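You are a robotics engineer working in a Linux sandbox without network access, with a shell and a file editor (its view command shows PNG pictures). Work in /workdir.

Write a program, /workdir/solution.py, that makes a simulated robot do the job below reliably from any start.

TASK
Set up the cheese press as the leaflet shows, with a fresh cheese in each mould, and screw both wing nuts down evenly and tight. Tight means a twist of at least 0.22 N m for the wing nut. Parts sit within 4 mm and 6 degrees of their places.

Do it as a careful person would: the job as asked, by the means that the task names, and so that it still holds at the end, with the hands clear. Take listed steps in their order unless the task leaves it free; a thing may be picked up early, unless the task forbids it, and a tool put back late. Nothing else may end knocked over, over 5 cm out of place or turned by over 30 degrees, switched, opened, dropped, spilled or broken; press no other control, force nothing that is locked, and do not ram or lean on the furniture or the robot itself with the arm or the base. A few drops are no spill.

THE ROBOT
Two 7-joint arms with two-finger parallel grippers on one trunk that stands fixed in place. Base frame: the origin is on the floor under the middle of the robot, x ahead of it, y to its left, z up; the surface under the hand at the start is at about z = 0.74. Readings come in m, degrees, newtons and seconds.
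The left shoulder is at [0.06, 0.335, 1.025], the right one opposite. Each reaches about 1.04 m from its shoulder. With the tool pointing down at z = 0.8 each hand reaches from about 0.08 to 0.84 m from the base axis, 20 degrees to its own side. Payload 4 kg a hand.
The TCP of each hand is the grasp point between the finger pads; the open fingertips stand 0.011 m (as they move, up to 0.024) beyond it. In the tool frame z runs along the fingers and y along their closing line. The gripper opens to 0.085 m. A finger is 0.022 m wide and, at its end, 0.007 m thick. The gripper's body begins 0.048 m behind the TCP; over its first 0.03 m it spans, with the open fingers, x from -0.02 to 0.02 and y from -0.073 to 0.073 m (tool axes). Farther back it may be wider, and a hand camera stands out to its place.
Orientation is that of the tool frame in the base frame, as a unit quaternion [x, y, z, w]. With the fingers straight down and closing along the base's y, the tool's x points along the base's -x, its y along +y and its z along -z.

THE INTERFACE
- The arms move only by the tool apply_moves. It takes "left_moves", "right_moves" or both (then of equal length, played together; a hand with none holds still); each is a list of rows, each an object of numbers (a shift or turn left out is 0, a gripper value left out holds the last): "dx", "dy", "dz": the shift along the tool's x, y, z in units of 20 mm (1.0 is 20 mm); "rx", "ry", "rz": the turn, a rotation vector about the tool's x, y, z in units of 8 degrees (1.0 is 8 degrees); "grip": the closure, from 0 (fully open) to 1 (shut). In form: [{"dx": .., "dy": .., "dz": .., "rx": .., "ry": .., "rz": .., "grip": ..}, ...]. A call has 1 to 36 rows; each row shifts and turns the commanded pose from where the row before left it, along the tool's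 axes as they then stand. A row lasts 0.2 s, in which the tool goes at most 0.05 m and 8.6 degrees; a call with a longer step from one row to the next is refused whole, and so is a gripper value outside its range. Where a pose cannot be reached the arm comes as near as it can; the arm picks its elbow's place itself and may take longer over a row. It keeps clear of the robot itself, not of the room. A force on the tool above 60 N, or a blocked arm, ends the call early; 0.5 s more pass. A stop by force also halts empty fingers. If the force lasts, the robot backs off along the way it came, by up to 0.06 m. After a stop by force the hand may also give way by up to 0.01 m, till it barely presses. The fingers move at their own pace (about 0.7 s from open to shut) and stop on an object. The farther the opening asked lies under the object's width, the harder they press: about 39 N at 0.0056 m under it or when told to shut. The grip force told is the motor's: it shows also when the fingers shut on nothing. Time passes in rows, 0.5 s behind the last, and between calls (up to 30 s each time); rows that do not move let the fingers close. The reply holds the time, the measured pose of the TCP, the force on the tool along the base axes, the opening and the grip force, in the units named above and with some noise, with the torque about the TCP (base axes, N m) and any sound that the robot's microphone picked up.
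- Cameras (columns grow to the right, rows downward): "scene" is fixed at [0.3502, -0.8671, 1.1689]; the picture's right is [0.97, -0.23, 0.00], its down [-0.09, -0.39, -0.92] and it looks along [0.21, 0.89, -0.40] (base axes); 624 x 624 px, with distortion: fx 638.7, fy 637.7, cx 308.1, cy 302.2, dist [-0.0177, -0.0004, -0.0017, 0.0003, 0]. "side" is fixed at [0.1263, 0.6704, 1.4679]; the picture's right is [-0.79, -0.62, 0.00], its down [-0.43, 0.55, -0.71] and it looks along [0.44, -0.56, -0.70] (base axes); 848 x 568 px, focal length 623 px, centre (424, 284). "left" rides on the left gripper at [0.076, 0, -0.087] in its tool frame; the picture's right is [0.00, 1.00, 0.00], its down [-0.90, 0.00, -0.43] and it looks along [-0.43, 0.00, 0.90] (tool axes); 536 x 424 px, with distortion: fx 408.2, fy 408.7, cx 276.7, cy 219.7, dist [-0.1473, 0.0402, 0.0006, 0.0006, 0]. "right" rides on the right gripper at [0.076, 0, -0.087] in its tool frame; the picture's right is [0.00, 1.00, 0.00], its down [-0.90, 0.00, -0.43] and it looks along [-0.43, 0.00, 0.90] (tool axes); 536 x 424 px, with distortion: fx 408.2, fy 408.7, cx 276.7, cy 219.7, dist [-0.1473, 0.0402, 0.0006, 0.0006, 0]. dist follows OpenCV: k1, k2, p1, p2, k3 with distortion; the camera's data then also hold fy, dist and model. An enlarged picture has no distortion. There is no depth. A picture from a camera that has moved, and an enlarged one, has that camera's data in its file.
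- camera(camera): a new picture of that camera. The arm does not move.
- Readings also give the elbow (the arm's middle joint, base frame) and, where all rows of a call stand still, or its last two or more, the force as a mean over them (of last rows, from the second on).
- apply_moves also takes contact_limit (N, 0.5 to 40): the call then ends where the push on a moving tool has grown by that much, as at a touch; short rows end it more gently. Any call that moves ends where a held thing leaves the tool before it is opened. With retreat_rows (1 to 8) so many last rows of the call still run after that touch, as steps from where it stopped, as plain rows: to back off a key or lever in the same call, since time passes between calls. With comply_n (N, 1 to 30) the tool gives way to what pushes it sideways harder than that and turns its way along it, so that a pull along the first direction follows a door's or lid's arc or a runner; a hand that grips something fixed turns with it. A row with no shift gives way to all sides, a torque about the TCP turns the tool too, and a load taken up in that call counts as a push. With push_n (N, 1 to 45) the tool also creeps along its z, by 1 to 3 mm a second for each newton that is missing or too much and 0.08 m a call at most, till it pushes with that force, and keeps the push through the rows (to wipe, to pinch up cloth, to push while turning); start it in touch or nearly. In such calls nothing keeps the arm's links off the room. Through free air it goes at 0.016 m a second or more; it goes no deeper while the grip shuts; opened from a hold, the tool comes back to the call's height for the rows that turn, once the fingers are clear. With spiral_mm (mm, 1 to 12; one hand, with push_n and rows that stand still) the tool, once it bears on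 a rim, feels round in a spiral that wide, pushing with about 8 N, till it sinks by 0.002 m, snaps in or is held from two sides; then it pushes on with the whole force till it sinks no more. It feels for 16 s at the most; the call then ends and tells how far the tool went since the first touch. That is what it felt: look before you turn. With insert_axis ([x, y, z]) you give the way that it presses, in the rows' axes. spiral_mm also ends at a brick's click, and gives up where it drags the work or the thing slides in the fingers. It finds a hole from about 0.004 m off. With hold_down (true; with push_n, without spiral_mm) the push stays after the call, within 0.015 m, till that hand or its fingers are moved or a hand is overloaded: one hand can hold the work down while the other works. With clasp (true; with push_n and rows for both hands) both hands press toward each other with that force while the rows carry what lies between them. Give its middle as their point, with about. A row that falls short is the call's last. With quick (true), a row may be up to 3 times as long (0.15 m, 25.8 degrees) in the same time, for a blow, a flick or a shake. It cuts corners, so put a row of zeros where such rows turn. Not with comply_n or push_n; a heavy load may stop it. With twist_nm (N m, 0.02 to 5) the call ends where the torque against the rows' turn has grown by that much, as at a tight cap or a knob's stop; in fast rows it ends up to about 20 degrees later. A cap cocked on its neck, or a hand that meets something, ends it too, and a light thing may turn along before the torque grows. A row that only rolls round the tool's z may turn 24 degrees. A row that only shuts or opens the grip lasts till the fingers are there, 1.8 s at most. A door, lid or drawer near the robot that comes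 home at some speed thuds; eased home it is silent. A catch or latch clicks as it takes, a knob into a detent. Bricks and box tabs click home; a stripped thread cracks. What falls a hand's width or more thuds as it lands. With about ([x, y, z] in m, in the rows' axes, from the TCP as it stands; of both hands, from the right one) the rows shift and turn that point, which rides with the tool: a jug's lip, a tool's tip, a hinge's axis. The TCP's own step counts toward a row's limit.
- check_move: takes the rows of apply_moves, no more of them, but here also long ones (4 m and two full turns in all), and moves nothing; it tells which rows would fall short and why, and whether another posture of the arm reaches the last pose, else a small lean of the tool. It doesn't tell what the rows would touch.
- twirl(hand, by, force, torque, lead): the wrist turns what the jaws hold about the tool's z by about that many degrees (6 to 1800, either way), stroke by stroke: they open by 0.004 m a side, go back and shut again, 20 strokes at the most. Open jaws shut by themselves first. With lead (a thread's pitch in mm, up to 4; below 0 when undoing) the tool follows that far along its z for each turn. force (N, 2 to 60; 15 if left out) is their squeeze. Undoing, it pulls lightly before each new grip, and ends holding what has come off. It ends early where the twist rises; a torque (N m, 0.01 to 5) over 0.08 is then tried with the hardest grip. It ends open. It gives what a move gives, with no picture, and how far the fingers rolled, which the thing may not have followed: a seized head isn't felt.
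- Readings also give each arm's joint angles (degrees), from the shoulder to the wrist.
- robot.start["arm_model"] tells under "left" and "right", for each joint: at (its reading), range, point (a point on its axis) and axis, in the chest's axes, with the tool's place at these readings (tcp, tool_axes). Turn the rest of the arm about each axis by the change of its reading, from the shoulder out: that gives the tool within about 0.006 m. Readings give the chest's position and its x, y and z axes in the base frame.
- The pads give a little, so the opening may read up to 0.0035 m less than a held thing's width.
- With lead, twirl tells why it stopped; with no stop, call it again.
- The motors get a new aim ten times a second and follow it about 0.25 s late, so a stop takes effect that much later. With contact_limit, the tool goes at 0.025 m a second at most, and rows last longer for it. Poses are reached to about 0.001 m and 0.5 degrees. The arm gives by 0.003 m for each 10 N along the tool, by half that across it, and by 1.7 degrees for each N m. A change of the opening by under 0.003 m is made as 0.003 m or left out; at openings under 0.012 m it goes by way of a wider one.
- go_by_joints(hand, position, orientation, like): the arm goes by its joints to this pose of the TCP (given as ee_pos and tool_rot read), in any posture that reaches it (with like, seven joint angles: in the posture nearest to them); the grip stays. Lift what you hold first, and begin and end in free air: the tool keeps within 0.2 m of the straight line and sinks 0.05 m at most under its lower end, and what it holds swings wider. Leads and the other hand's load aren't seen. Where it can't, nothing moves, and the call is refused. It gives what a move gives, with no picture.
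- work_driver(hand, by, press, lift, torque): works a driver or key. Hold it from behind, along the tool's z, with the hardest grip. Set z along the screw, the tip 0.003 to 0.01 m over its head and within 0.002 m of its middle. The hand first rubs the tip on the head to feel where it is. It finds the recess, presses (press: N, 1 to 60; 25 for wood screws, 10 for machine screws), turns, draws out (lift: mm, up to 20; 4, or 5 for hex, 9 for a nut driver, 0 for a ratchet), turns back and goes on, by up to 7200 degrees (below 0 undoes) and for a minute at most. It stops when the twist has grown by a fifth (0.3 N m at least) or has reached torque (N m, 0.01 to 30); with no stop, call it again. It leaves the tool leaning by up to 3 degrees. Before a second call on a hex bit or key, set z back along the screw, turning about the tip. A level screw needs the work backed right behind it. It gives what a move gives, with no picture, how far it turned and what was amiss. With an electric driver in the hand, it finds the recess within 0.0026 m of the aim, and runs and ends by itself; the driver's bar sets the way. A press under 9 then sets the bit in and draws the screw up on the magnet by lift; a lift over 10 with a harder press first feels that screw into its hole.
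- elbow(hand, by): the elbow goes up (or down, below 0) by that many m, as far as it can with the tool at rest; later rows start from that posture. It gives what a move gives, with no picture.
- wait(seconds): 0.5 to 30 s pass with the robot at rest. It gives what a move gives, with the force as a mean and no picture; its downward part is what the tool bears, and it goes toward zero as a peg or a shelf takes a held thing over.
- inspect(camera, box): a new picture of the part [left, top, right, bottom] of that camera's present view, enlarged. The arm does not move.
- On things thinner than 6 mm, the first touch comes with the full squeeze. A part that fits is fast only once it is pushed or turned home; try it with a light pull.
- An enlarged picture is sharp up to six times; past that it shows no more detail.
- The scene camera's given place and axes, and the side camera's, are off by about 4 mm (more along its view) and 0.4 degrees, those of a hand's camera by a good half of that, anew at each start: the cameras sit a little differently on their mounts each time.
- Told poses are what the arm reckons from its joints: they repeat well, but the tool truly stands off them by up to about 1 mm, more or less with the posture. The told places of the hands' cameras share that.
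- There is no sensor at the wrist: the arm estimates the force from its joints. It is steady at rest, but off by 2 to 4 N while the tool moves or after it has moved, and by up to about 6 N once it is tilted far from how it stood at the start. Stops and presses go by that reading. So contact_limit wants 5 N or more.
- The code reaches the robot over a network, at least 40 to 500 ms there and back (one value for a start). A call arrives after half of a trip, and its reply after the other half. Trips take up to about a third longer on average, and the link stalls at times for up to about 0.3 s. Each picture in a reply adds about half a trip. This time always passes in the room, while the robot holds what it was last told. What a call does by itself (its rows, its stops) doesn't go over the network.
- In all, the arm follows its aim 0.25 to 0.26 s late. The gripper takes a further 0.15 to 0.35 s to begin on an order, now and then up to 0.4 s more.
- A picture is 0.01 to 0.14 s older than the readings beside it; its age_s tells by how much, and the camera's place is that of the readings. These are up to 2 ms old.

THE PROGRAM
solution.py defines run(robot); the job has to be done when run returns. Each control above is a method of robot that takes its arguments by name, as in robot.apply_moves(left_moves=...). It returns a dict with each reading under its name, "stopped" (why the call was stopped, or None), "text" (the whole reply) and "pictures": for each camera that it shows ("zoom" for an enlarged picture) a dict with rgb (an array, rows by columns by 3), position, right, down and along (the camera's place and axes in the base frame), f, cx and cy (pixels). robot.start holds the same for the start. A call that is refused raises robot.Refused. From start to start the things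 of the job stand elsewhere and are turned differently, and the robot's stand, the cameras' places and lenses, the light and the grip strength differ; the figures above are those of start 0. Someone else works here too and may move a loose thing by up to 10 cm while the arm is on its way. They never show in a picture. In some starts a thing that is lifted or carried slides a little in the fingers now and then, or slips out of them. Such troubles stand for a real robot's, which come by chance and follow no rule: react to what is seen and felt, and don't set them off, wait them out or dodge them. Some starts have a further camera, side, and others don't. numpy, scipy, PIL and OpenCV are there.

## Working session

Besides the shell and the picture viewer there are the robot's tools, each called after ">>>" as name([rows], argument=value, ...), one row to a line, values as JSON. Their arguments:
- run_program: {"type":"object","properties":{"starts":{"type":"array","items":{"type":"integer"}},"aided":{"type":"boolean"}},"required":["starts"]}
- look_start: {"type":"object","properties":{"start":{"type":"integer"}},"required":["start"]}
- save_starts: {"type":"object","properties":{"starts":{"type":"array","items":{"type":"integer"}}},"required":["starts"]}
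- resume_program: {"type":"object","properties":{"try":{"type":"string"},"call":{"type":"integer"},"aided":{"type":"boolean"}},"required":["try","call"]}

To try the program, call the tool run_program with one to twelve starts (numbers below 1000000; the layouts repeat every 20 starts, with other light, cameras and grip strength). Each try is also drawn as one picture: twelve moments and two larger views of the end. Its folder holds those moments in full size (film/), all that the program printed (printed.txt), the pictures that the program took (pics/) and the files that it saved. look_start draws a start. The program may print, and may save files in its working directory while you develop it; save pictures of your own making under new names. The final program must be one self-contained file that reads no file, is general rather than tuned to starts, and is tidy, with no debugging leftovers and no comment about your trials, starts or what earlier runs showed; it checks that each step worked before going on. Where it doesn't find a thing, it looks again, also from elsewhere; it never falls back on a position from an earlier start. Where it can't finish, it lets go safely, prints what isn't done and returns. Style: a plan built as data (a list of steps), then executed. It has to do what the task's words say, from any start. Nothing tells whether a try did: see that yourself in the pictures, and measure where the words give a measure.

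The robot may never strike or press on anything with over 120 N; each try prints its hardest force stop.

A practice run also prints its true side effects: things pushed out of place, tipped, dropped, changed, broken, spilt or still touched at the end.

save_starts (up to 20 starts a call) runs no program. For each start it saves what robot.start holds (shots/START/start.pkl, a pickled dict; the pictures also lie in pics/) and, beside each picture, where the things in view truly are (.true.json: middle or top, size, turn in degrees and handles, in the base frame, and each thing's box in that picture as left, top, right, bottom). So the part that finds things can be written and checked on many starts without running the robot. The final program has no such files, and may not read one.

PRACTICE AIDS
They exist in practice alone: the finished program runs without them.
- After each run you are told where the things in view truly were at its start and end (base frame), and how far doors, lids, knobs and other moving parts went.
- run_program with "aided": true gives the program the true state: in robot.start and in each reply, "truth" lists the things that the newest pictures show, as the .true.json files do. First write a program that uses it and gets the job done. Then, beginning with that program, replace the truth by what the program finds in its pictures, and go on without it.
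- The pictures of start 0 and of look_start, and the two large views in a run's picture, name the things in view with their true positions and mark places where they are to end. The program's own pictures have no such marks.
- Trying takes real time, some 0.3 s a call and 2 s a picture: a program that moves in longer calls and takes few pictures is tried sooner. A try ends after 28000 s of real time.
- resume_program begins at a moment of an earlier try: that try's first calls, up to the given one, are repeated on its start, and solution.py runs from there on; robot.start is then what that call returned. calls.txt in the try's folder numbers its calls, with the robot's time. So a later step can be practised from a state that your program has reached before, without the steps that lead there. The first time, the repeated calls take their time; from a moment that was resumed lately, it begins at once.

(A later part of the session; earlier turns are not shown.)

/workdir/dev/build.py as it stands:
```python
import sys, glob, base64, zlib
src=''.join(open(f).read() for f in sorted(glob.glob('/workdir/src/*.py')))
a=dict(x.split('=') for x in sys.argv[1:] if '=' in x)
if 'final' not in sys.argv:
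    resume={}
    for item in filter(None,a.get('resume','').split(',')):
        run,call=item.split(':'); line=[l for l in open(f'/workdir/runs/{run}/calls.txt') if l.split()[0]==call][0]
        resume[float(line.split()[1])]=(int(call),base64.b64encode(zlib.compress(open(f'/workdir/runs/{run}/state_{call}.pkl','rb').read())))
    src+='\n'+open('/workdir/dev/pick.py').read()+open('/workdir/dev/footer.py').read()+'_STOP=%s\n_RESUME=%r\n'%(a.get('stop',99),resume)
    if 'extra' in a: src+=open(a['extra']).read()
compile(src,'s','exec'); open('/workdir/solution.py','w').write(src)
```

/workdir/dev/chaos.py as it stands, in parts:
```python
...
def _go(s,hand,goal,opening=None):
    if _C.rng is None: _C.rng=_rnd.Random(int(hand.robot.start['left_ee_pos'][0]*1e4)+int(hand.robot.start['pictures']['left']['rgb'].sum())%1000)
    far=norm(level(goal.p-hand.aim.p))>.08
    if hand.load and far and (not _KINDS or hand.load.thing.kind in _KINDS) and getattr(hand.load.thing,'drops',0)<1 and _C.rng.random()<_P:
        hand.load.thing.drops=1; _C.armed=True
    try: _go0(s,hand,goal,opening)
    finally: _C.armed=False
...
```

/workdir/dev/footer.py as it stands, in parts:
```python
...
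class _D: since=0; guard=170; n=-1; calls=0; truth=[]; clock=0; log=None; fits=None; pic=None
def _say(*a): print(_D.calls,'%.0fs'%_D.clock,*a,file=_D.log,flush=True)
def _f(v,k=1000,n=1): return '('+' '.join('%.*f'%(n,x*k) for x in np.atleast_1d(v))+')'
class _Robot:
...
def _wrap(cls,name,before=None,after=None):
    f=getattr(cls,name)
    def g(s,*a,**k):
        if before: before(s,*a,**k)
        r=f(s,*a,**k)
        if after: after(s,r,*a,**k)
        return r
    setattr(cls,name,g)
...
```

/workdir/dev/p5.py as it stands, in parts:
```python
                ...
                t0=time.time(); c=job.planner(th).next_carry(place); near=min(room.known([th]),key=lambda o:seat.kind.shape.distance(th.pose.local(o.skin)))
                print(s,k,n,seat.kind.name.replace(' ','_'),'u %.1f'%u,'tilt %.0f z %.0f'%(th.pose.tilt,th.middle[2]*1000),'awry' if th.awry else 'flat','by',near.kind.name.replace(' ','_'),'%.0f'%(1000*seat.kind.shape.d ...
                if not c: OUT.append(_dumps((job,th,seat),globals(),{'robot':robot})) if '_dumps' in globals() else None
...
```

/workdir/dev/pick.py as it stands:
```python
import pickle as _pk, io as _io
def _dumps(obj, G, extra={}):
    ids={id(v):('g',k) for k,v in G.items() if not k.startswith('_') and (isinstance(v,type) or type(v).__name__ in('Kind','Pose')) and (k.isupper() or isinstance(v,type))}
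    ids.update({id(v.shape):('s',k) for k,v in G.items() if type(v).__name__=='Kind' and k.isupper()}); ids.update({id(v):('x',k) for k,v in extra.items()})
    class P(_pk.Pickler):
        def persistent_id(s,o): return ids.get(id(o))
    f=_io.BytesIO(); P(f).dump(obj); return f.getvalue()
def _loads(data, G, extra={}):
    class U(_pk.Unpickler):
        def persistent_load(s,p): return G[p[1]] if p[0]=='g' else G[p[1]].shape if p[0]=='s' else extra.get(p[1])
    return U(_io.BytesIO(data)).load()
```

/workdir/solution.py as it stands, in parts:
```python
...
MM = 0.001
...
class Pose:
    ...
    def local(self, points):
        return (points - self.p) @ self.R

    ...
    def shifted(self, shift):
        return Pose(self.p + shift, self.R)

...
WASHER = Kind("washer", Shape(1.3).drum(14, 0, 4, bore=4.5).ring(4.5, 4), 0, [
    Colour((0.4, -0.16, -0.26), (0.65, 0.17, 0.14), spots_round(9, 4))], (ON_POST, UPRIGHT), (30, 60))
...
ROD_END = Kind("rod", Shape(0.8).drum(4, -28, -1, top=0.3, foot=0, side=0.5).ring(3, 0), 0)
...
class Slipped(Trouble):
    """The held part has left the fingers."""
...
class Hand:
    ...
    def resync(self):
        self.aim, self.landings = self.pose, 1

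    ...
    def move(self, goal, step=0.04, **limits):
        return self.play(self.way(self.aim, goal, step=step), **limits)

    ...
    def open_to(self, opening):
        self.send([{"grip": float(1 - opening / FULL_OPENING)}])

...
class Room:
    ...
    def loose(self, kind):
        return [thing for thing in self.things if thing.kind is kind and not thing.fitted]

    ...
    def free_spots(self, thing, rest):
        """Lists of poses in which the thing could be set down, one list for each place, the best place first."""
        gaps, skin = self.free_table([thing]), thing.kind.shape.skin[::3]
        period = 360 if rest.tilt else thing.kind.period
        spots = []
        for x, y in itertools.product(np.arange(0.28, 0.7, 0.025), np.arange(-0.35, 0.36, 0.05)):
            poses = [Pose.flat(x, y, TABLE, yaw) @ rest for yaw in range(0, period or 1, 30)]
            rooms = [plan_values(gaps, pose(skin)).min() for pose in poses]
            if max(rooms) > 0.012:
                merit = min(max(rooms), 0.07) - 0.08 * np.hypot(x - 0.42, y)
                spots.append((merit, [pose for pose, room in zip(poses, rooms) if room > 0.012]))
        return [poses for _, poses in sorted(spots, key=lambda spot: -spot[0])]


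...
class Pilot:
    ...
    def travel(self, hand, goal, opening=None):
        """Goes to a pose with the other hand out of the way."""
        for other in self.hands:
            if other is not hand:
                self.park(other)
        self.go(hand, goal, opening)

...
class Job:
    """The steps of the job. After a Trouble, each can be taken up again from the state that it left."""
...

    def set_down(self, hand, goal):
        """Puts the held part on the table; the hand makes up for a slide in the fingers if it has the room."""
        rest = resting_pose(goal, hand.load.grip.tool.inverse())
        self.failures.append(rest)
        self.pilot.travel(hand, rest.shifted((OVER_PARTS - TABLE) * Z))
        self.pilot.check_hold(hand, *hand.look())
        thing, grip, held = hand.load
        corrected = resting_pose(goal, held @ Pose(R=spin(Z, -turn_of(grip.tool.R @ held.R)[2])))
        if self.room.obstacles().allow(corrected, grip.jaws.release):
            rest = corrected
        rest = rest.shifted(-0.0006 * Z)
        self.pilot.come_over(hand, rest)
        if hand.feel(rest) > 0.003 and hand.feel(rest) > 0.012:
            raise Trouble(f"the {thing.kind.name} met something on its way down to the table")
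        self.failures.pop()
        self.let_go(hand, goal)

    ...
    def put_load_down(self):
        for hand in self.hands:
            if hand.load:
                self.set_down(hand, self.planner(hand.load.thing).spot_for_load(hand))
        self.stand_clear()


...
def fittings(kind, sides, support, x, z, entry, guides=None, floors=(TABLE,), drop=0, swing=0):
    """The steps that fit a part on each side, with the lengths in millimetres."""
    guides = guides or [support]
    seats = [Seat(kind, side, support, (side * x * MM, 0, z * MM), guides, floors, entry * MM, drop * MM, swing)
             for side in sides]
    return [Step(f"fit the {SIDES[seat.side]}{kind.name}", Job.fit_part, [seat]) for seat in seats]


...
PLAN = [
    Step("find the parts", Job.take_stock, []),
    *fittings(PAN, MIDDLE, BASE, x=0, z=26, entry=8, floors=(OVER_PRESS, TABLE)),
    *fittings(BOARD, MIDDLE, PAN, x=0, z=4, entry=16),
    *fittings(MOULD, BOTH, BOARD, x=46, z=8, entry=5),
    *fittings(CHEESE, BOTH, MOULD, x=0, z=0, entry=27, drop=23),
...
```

```bash
cd /workdir; cat > dev/x6.py <<'E'
# own drops of a washer over its stand, to practise picking it up again
PLAN[1:]=fittings(WASHER, (-1,), ROD_END, x=0, z=-14, entry=8, drop=6, guides=[ROD_END])
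TRIES=30
class _W: n=0; rng=None
def _washers(): return [(_f(np.array(t['centre']),1000,0),t['tilt']) for t in _D.truth if t['name']=='washer']
def _drop(job,hand,goal,seat):
    if _W.rng is None: _W.rng=np.random.default_rng(int(hand.robot.start['left_ee_pos'][0]*1e4))
    if _W.n: print('held again with a fine grip after drop',_W.n); _say('HELD FINE',_W.n)
    if _W.n==4: job.put_load_down(); raise _Stop
    _W.n+=1; _D.since=0; stand=job.room.washer_rest.pose; rng=_W.rng
    other=[t for t in job.room.loose(WASHER) if t.pose][0]; x=-np.sign(stand.local(other.pose.p)[0])*25
    at=(x+rng.uniform(-10,10),rng.choice((-1,1))*rng.uniform(22,27),24) if _W.n%2 else (x+rng.uniform(-13,13),rng.choice((-1,1))*rng.uniform(8,15),45)
    target=stand(np.array(at)*MM); tool=hand.aim.shifted(target-hand.aim(hand.load.pose.p))
    job.pilot.travel(hand,tool.shifted(.03*Z)); hand.move(tool,.01); _say('DROP',_W.n,_f(np.array(at),1,0))
    try: hand.open_to(.045)
    finally: hand.resync()
    raise Slipped('own drop')
Job.line_up=_drop
_wrap(Hand,'grasp',None,lambda s,r,j:_say('   grasp',r,s.opening,_washers()))
_wrap(Job,'set_down',None,lambda s,r,h,g:_say('   set down',_f(g.pose.p,1000,0),'tilt %.0f'%g.pose.tilt,_washers()))
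E
python dev/build.py extra=dev/x6.py
```

```text
(no output)
```

>>> run_program(starts=[0,3,8,12], aided=true)

```text
start 0: the program ran to its end; ended at 426 s after 178 calls; force stops 0; side effects: none; picture: runs/048_start0/film.png
truly, at the start (base frame, m): cheese press base middle [0.609, 0.029, 0.819], turned -89.0 degrees; whey pan middle [0.471, 0.118, 0.75], turned -93.0 degrees; draining board middle [0.448, -0.094, 0.758], turned -96.0 degrees; cheese mould middle [0.457, 0.278, 0.765], turned -74.0 degrees; fresh cheese middle [0.504, 0.411, 0.762], turned -9.0 degrees; follower middle [0.749, 0.202, 0.755], turned -89.0 degrees; pusher block middle [0.7, -0.249, 0.755], turned 70.0 degrees; washer middle [0.609, -0.221, 0.759], turned -87.0 degrees; cheese mould middle [0.598, 0.394, 0.765], turned -21.0 degrees; fresh cheese middle [0.583, 0.232, 0.762], turned -120.0 degrees; follower middle [0.429, 0.428, 0.755], turned 78.0 degrees; pusher block middle [0.534, -0.27, 0.755], turned -80.0 degrees; washer middle [0.611, -0.271, 0.759], turned -87.0 degrees; crossbar middle [0.751, -0.016, 0.75], turned 90.0 degrees; wing nut middle [0.715, -0.353, 0.749], turned 65.0 degrees; wing nut middle [0.536, -0.405, 0.749], turned 165.0 degrees
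truly, at the end (base frame, m): cheese press base middle [0.609, 0.029, 0.819], turned -89.0 degrees; whey pan middle [0.471, 0.118, 0.75], turned -93.0 degrees; draining board middle [0.448, -0.094, 0.758], turned -96.0 degrees; cheese mould middle [0.457, 0.278, 0.765], turned -74.0 degrees; fresh cheese middle [0.504, 0.411, 0.762], turned -9.0 degrees; follower middle [0.749, 0.202, 0.755], turned -89.0 degrees; pusher block middle [0.7, -0.249, 0.755], turned 70.0 degrees; washer middle [0.611, -0.224, 0.759], turned -85.0 degrees; cheese mould middle [0.598, 0.394, 0.765], turned -21.0 degrees; fresh cheese middle [0.583, 0.232, 0.762], turned -120.0 degrees; follower middle [0.429, 0.428, 0.755], turned 78.0 degrees; pusher block middle [0.534, -0.27, 0.755], turned -80.0 degrees; washer middle [0.456, -0.25, 0.742], turned -93.0 degrees; crossbar middle [0.751, -0.016, 0.75], turned 90.0 degrees; wing nut middle [0.715, -0.353, 0.749], turned 65.0 degrees; wing nut middle [0.536, -0.405, 0.749], turned 165.0 degrees
fit the right washer: the washer slipped out of the fingers
held again with a fine grip after drop 1
fit the right washer: the washer slipped out of the fingers
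held again with a fine grip after drop 2
fit the right washer: the washer slipped out of the fingers
fit the right washer: the washer is not where it was
held again with a fine grip after drop 3
fit the right washer: the washer slipped out of the fingers
held again with a fine grip after drop 4

start 3: the program ran to its end; ended at 353 s after 123 calls; force stops 0; side effects: none; picture: runs/048_start3/film.png
truly, at the start (base frame, m): cheese press base middle [0.645, 0.058, 0.819], turned -104.0 degrees; whey pan middle [0.466, 0.171, 0.75], turned -89.0 degrees; draining board middle [0.478, -0.038, 0.758], turned -92.0 degrees; cheese mould middle [0.473, 0.335, 0.765], turned 106.0 degrees; fresh cheese middle [0.566, 0.324, 0.762], turned 105.0 degrees; follower middle [0.707, 0.281, 0.755], turned 134.0 degrees; pusher block middle [0.498, -0.275, 0.755], turned 63.0 degrees; washer middle [0.58, -0.184, 0.759], turned -104.0 degrees; cheese mould middle [0.411, 0.478, 0.765], turned -75.0 degrees; fresh cheese middle [0.552, 0.467, 0.762], turned -109.0 degrees; follower middle [0.718, 0.431, 0.755], turned -52.0 degrees; pusher block middle [0.484, -0.176, 0.755], turned -62.0 degrees; washer middle [0.568, -0.233, 0.759], turned -104.0 degrees; crossbar middle [0.528, -0.377, 0.75], turned -9.0 degrees; wing nut middle [0.816, -0.134, 0.749], turned -77.0 degrees; wing nut middle [0.751, -0.188, 0.749], turned -75.0 degrees
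truly, at the end (base frame, m): cheese press base middle [0.645, 0.058, 0.819], turned -104.0 degrees; whey pan middle [0.466, 0.171, 0.75], turned -89.0 degrees; draining board middle [0.478, -0.038, 0.758], turned -92.0 degrees; cheese mould middle [0.473, 0.335, 0.765], turned 106.0 degrees; fresh cheese middle [0.566, 0.324, 0.762], turned 105.0 degrees; follower middle [0.707, 0.281, 0.755], turned 134.0 degrees; pusher block middle [0.498, -0.275, 0.755], turned 63.0 degrees; washer middle [0.609, -0.188, 0.747], turned -83.0 degrees; cheese mould middle [0.411, 0.478, 0.765], turned -75.0 degrees; fresh cheese middle [0.552, 0.467, 0.762], turned -109.0 degrees; follower middle [0.718, 0.431, 0.755], turned -52.0 degrees; pusher block middle [0.484, -0.176, 0.755], turned -62.0 degrees; washer middle [0.597, -0.228, 0.747], turned -92.0 degrees; crossbar middle [0.528, -0.377, 0.75], turned -9.0 degrees; wing nut middle [0.816, -0.134, 0.749], turned -77.0 degrees; wing nut middle [0.751, -0.188, 0.749], turned -75.0 degrees
fit the right washer: the washer slipped out of the fingers
fit the right washer: the washer is not where it was
fit the right washer: the washer is not where it was
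held again with a fine grip after drop 1
fit the right washer: the washer slipped out of the fingers
fit the right washer: the washer is not where it was
Giving up: no hand can get at the washer. Not done: fit the right washer

start 8: the program ran to its end; ended at 410 s after 173 calls; force stops 0; side effects: none; picture: runs/048_start8/film.png
truly, at the start (base frame, m): cheese press base middle [0.566, -0.047, 0.819], turned -91.0 degrees; whey pan middle [0.389, 0.075, 0.75], turned -88.0 degrees; draining board middle [0.417, -0.142, 0.758], turned -97.0 degrees; cheese mould middle [0.471, 0.374, 0.765], turned 168.0 degrees; fresh cheese middle [0.571, 0.375, 0.762], turned 151.0 degrees; follower middle [0.699, 0.075, 0.755], turned -3.0 degrees; pusher block middle [0.463, -0.321, 0.755], turned 146.0 degrees; washer middle [0.581, -0.259, 0.759], turned -103.0 degrees; cheese mould middle [0.376, 0.347, 0.765], turned -1.0 degrees; fresh cheese middle [0.471, 0.273, 0.762], turned -169.0 degrees; follower middle [0.59, 0.227, 0.755], turned 84.0 degrees; pusher block middle [0.745, -0.363, 0.755], turned -29.0 degrees; washer middle [0.57, -0.307, 0.759], turned -103.0 degrees; crossbar middle [0.695, -0.139, 0.75], turned 81.0 degrees; wing nut middle [0.373, -0.282, 0.749], turned 42.0 degrees; wing nut middle [0.376, -0.446, 0.749], turned 14.0 degrees
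truly, at the end (base frame, m): cheese press base middle [0.566, -0.047, 0.819], turned -91.0 degrees; whey pan middle [0.389, 0.075, 0.75], turned -88.0 degrees; draining board middle [0.417, -0.142, 0.758], turned -97.0 degrees; cheese mould middle [0.471, 0.374, 0.765], turned 168.0 degrees; fresh cheese middle [0.571, 0.375, 0.762], turned 151.0 degrees; follower middle [0.699, 0.075, 0.755], turned -3.0 degrees; pusher block middle [0.463, -0.321, 0.755], turned 146.0 degrees; washer middle [0.582, -0.26, 0.759], turned -103.0 degrees; cheese mould middle [0.376, 0.347, 0.765], turned -1.0 degrees; fresh cheese middle [0.471, 0.273, 0.762], turned -169.0 degrees; follower middle [0.59, 0.227, 0.755], turned 84.0 degrees; pusher block middle [0.745, -0.363, 0.755], turned -29.0 degrees; washer middle [0.655, -0.35, 0.742], turned 113.0 degrees; crossbar middle [0.695, -0.139, 0.75], turned 81.0 degrees; wing nut middle [0.373, -0.282, 0.749], turned 42.0 degrees; wing nut middle [0.376, -0.446, 0.749], turned 14.0 degrees
fit the right washer: the washer slipped out of the fingers
held again with a fine grip after drop 1
fit the right washer: the washer slipped out of the fingers
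fit the right washer: the washer is not where it was
held again with a fine grip after drop 2
fit the right washer: the washer slipped out of the fingers
held again with a fine grip after drop 3
fit the right washer: the washer slipped out of the fingers
held again with a fine grip after drop 4

start 12: the program ran to its end; ended at 342 s after 146 calls; force stops 0; side effects: none; picture: runs/048_start12/film.png
truly, at the start (base frame, m): cheese press base middle [0.62, -0.03, 0.819], turned -90.0 degrees; whey pan middle [0.464, 0.071, 0.75], turned -85.0 degrees; draining board middle [0.454, -0.137, 0.758], turned -80.0 degrees; cheese mould middle [0.465, 0.233, 0.765], turned -165.0 degrees; fresh cheese middle [0.644, 0.266, 0.762], turned 10.0 degrees; follower middle [0.587, 0.188, 0.755], turned -14.0 degrees; pusher block middle [0.587, -0.416, 0.755], turned -102.0 degrees; washer middle [0.598, -0.277, 0.759], turned -110.0 degrees; cheese mould middle [0.452, 0.349, 0.765], turned -102.0 degrees; fresh cheese middle [0.764, 0.363, 0.762], turned 33.0 degrees; follower middle [0.759, -0.063, 0.755], turned -136.0 degrees; pusher block middle [0.42, -0.343, 0.755], turned 115.0 degrees; washer middle [0.581, -0.324, 0.759], turned -110.0 degrees; crossbar middle [0.858, -0.287, 0.75], turned 178.0 degrees; wing nut middle [0.625, -0.475, 0.749], turned -169.0 degrees; wing nut middle [0.511, -0.323, 0.749], turned -80.0 degrees
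truly, at the end (base frame, m): cheese press base middle [0.62, -0.03, 0.819], turned -90.0 degrees; whey pan middle [0.464, 0.071, 0.75], turned -85.0 degrees; draining board middle [0.454, -0.137, 0.758], turned -80.0 degrees; cheese mould middle [0.465, 0.233, 0.765], turned -165.0 degrees; fresh cheese middle [0.644, 0.266, 0.762], turned 10.0 degrees; follower middle [0.587, 0.188, 0.755], turned -14.0 degrees; pusher block middle [0.587, -0.416, 0.755], turned -102.0 degrees; washer middle [0.599, -0.277, 0.759], turned -110.0 degrees; cheese mould middle [0.452, 0.349, 0.765], turned -102.0 degrees; fresh cheese middle [0.764, 0.363, 0.762], turned 33.0 degrees; follower middle [0.759, -0.063, 0.755], turned -136.0 degrees; pusher block middle [0.42, -0.343, 0.755], turned 115.0 degrees; washer middle [0.68, -0.35, 0.742], turned -16.0 degrees; crossbar middle [0.858, -0.287, 0.75], turned 178.0 degrees; wing nut middle [0.625, -0.475, 0.749], turned -169.0 degrees; wing nut middle [0.431, -0.264, 0.748], turned -59.0 degrees
fit the right washer: the washer slipped out of the fingers
held again with a fine grip after drop 1
fit the right washer: the washer slipped out of the fingers
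held again with a fine grip after drop 2
fit the right washer: the washer slipped out of the fingers
held again with a fine grip after drop 3
fit the right washer: the washer slipped out of the fingers
held again with a fine grip after drop 4
```

```bash
cd /workdir; for s in 3 0; do echo == $s; grep -v '^\S* \S*    #' runs/048_start$s/log.txt | cut -c1-230 | tail -75; done
```

```text
== 3
28 55s  stock base:(-0.2 0.2 0.5) leafle:) crossb:(2.7 1.6 0.0) whey p:(-0.8 -0.7 0.0) draini:(2.2 1.5 -0.5) mould:(-0.6 -0.9 0.0) cheese:(-1.7 -0.5 1.0) follow:(-0.8 -0.3 -0.5) pusher:(2.7 1.7 0.0) washer:(2.7 1.7 0.0) wing n:(2.
28 55s DONE 0 find the parts cpu 46
28 55s  pick washer right cost 0.1 (570 -231 776) yaw -165 lean 0 -> (617 -53 909) yaw -149 lean 0 fine
35 114s    feel off (-0.1 -0.7 -0.5) rot (-0.0 0.2 0.1) F [ 0.4 -0.2 -2.3]
37 117s    grasp True 0.0269 [('(580 -184 759)', 0), ('(568 -233 759)', 1)]
38 118s    held 0.0269 30.6
40 122s DROP 1 (-15 -24 24)
41 123s TROUBLE Slipped the washer slipped out of the fingers
49 136s  stray 3 washer truly (597 -229 748) tilt 25 | 0.66 e3 t18a | 0.25 e154 t45a | 0.24 e175 t2a cpu 6
53 154s  stray 2 washer truly (597 -229 748) tilt 25 | 0.57 e4 t16a | 0.41 e5 t40a | 0.32 e15 t59a cpu 2
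53 154s  pick washer right cost 12.7 (606 -229 768) yaw 172 lean 21 -> (680 -300 770) yaw 180 lean 0 table
56 167s    feel off (0.5 -0.2 -0.0) rot (0.4 -0.1 0.1) F [-0.6  0.8 -0.6]
58 170s    grasp False 0.0 [('(580 -184 759)', 0), ('(597 -229 748)', 25)]
59 172s TROUBLE Missing the washer is not where it was
65 182s  stray 3 washer truly (597 -229 748) tilt 25 | 0.67 e7 t0 | 0.49 e5 t31a | 0.26 e158 t26a cpu 5
69 198s  stray 2 washer truly (597 -229 748) tilt 25 | 0.56 e4 t16a | 0.38 e6 t36a | 0.37 e49 t73a cpu 2
69 198s  pick washer right cost 13.7 (607 -230 768) yaw 171 lean 23 -> (680 -300 770) yaw 180 lean 0 table
72 213s    feel off (0.7 -0.2 0.1) rot (0.0 -0.1 -0.1) F [-2.7  0.  -0.1]
74 216s    grasp False 0.0 [('(579 -184 759)', 0), ('(597 -228 747)', 25)]
75 218s TROUBLE Missing the washer is not where it was
81 229s  stray 3 washer truly (597 -228 747) tilt 25 | 0.67 e6 t0 | 0.48 e6 t31a | 0.27 e157 t12a cpu 4
85 245s  stray 2 washer truly (597 -228 747) tilt 25 | 0.57 e3 t16a | 0.40 e3 t44a | 0.32 e37 t69a cpu 2
85 245s  pick washer right cost 0.1 (583 -182 776) yaw -120 lean 0 -> (617 -53 909) yaw -149 lean 0 fine
88 255s    feel off (0.3 -0.1 -0.1) rot (0.1 -0.1 -0.3) F [-2.6  0.7 -2.1]
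90 258s    grasp True 0.0269 [('(580 -184 759)', 0), ('(597 -228 747)', 25)]
91 260s    held 0.0269 30.7
91 260s HELD FINE 1
93 264s DROP 2 (36 -8 45)
94 266s TROUBLE Slipped the washer slipped out of the fingers
102 279s  stray 3 washer truly (609 -178 747) tilt 26 | 0.69 e3 t18a | 0.49 e7 t39a | 0.25 e201 t33a cpu 8
106 298s  stray 2 washer truly (609 -178 747) tilt 26 | 0.58 e1 t26a | 0.51 e5 t0 | 0.36 e11 t63a cpu 2
106 298s  pick washer right cost 12.9 (618 -179 768) yaw 171 lean 21 -> (680 -300 770) yaw 180 lean 0 table
109 312s    feel off (-0.5 0.5 -0.1) rot (0.1 -0.3 0.3) F [ 1.7 -0.4 -0.5]
111 316s    grasp False 0.0 [('(610 -181 747)', 24), ('(597 -228 747)', 23)]
112 318s TROUBLE Missing the washer is not where it was
118 328s  stray 3 washer truly (609 -188 747) tilt 21 | 0.67 e3 t12a | 0.56 e184 t83a | 0.30 e173 t63a cpu 5
122 345s  stray 2 washer truly (609 -188 747) tilt 21 | 0.58 e3 t15a | 0.42 e5 t44a | 0.32 e12 t68a cpu 3
== 0
29 48s  stock base:(0.0 2.3 0.5) leafle:) crossb:(-0.2 -1.5 0.0) whey p:(0.3 3.1 0.0) draini:(-1.3 -1.8 -0.5) mould:(1.1 2.0 0.0) cheese:(1.4 2.0 1.0) follow:(0.6 2.7 -0.5) pusher:(-0.7 -1.1 0.0) washer:(-1.0 -1.8 0.0) wing n:(-0.
29 48s DONE 0 find the parts cpu 45
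29 48s  pick washer right cost 0.1 (610 -273 776) yaw -150 lean 0 -> (611 -84 909) yaw -149 lean 0 fine
36 104s    feel off (0.7 -0.7 0.0) rot (0.1 -0.1 -0.5) F [1.2 1.2 0.9]
38 107s    grasp True 0.0261 [('(609 -221 759)', 0), ('(612 -273 759)', 0)]
39 108s    held 0.0261 38.3
41 112s DROP 1 (-33 25 24)
42 113s TROUBLE Slipped the washer slipped out of the fingers
50 123s  stray 3 washer truly (583 -282 747) tilt 24 | 0.65 e5 t0 | 0.57 e1 t20a | 0.37 e129 t33a cpu 6
54 139s  stray 2 washer truly (583 -282 747) tilt 24 | 0.53 e1 t25a | 0.39 e5 t0 | 0.35 e52 t57a cpu 4
54 139s  pick washer right cost 11.8 (573 -283 767) yaw 180 lean 11 -> (530 -200 770) yaw -165 lean 15 table
57 152s    feel off (-0.3 0.0 -0.7) rot (-0.1 -0.0 -0.2) F [0.8 2.8 0.2]
59 154s    grasp True 0.0281 [('(609 -223 759)', 0), ('(582 -283 747)', 22)]
60 156s    held 0.0281 38.8
63 163s    feel off (-0.5 -0.8 0.4) rot (0.2 0.2 -0.1) F [-0.5  1.5  0. ]
65 165s    set down (530 -200 740) tilt 0 [('(609 -223 759)', 0), ('(528 -201 742)', 0)]
65 165s  pick washer right cost 0.4 (529 -201 765) yaw -120 lean 0 -> (611 -84 915) yaw -149 lean 0 fine
68 173s    feel off (0.0 -0.4 -0.4) rot (-0.3 -0.0 -0.2) F [0.4 1.6 0.9]
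70 176s    grasp True 0.0281 [('(609 -223 759)', 0), ('(529 -202 742)', 0)]
71 178s    held 0.0281 38.8
71 178s HELD FINE 1
73 182s DROP 2 (-33 -12 45)
74 183s TROUBLE Slipped the washer slipped out of the fingers
82 194s  stray 3 washer truly (641 -283 747) tilt 23 | 0.72 e2 t17a | 0.34 e76 t26a | 0.30 e65 t0a cpu 8
86 212s  stray 2 washer truly (641 -283 747) tilt 23 | 0.56 e1 t28a | 0.44 e6 t0 | 0.43 e41 t68a cpu 4
86 212s  pick washer right cost 11.4 (646 -283 767) yaw -174 lean 1 -> (526 -199 767) yaw 165 lean 30 table
89 224s    feel off (-0.2 -0.4 -0.6) rot (0.1 0.0 0.0) F [-0.1 -0.6  1.3]
91 227s    grasp True 0.0281 [('(609 -223 759)', 0), ('(641 -285 747)', 23)]
92 229s    held 0.0281 38.8
95 236s    feel off (-1.0 0.4 0.1) rot (0.2 -0.0 -0.2) F [-0.2  2.   1. ]
97 238s    set down (530 -200 740) tilt 0 [('(609 -223 759)', 0), ('(531 -200 742)', 0)]
97 238s  pick washer right cost 0.4 (529 -199 765) yaw -120 lean 0 -> (611 -84 915) yaw -149 lean 0 fine
100 248s    feel off (-0.5 0.3 -1.1) rot (-0.1 0.1 0.0) F [0.2 0.3 1.1]
102 250s    grasp True 0.0261 [('(609 -223 759)', 0), ('(531 -201 742)', 0)]
103 251s    held 0.0261 39.0
103 251s HELD FINE 2
105 255s DROP 3 (-25 23 24)
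106 256s TROUBLE Slipped the washer slipped out of the fingers
114 267s  stray 3 washer truly (583 -276 747) tilt 24 | 0.60 e1 t20a | 0.57 e5 t0 | 0.38 e128 t31a cpu 6
118 283s  stray 2 washer truly (583 -276 747) tilt 24 | 0.54 e1 t24a | 0.37 e5 t0 | 0.32 e51 t56a cpu 3
118 283s  pick washer right cost 11.7 (574 -277 767) yaw -177 lean 25 -> (530 -200 769) yaw -165 lean 0 table
121 296s    feel off (-0.4 -0.1 -0.1) rot (0.0 0.2 0.0) F [0.7 0.5 1.3]
123 299s    grasp False 0.0 [('(611 -224 759)', 0), ('(585 -274 747)', 22)]
124 300s TROUBLE Missing the washer is not where it was
130 308s  stray 3 washer truly (585 -271 747) tilt 20 | 0.62 e5 t0 | 0.45 e12 t0 | 0.38 e125 t32a cpu 5
134 324s  stray 2 washer truly (585 -271 747) tilt 20 | 0.51 e1 t19a | 0.28 e53 t47a | 0.27 e15 t0 cpu 3
134 324s  pick washer right cost 14.1 (578 -272 769) yaw -171 lean 31 -> (530 -200 771) yaw 180 lean 15 table
137 338s    feel off (-0.3 -0.3 -0.6) rot (0.2 -0.0 -0.0) F [-0.8  2.9 -0.1]
139 341s    grasp True 0.0261 [('(611 -224 759)', 0), ('(585 -273 747)', 20)]
140 343s    held 0.0261 38.9
143 350s    feel off (1.1 -0.0 -0.3) rot (-0.2 -0.0 -0.0) F [0.1 0.5 0.8]
145 352s    set down (530 -200 740) tilt 0 [('(611 -224 759)', 0), ('(530 -200 742)', 0)]
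145 352s  pick washer right cost 0.4 (531 -200 765) yaw -120 lean 0 -> (611 -84 915) yaw -149 lean 0 fine
148 360s    feel off (0.6 -0.2 -0.8) rot (0.0 -0.3 0.0) F [-0.7 -0.4  1.6]
150 364s    grasp True 0.0281 [('(611 -224 759)', 0), ('(531 -201 742)', 0)]
151 365s    held 0.0281 38.4
151 365s HELD FINE 3
153 368s DROP 4 (-20 10 45)
154 370s TROUBLE Slipped the washer slipped out of the fingers
162 381s  stray 3 washer truly (579 -277 742) tilt 0 | 0.80 e1 t0 | 0.35 e121 t0a | 0.35 e132 t28a cpu 6
166 397s  stray 2 washer truly (579 -277 742) tilt 0 | 0.56 e1 t0 | 0.32 e14 t68a | 0.30 e51 t50a cpu 3
166 397s  pick washer right cost 0.5 (580 -278 765) yaw -165 lean 0 -> (611 -84 915) yaw -149 lean 0 fine
169 408s    feel off (0.4 -0.1 -0.1) rot (0.1 0.2 0.1) F [-1.   0.5  1.3]
171 410s    grasp True 0.0273 [('(611 -224 759)', 0), ('(580 -278 742)', 0)]
172 412s    held 0.0273 38.4
172 412s HELD FINE 4
175 420s    feel off (0.6 0.5 0.2) rot (-0.0 0.1 0.1) F [0.4 2.3 0.6]
177 422s    set down (455 -250 740) tilt 0 [('(611 -224 759)', 0), ('(456 -250 742)', 0)]
```

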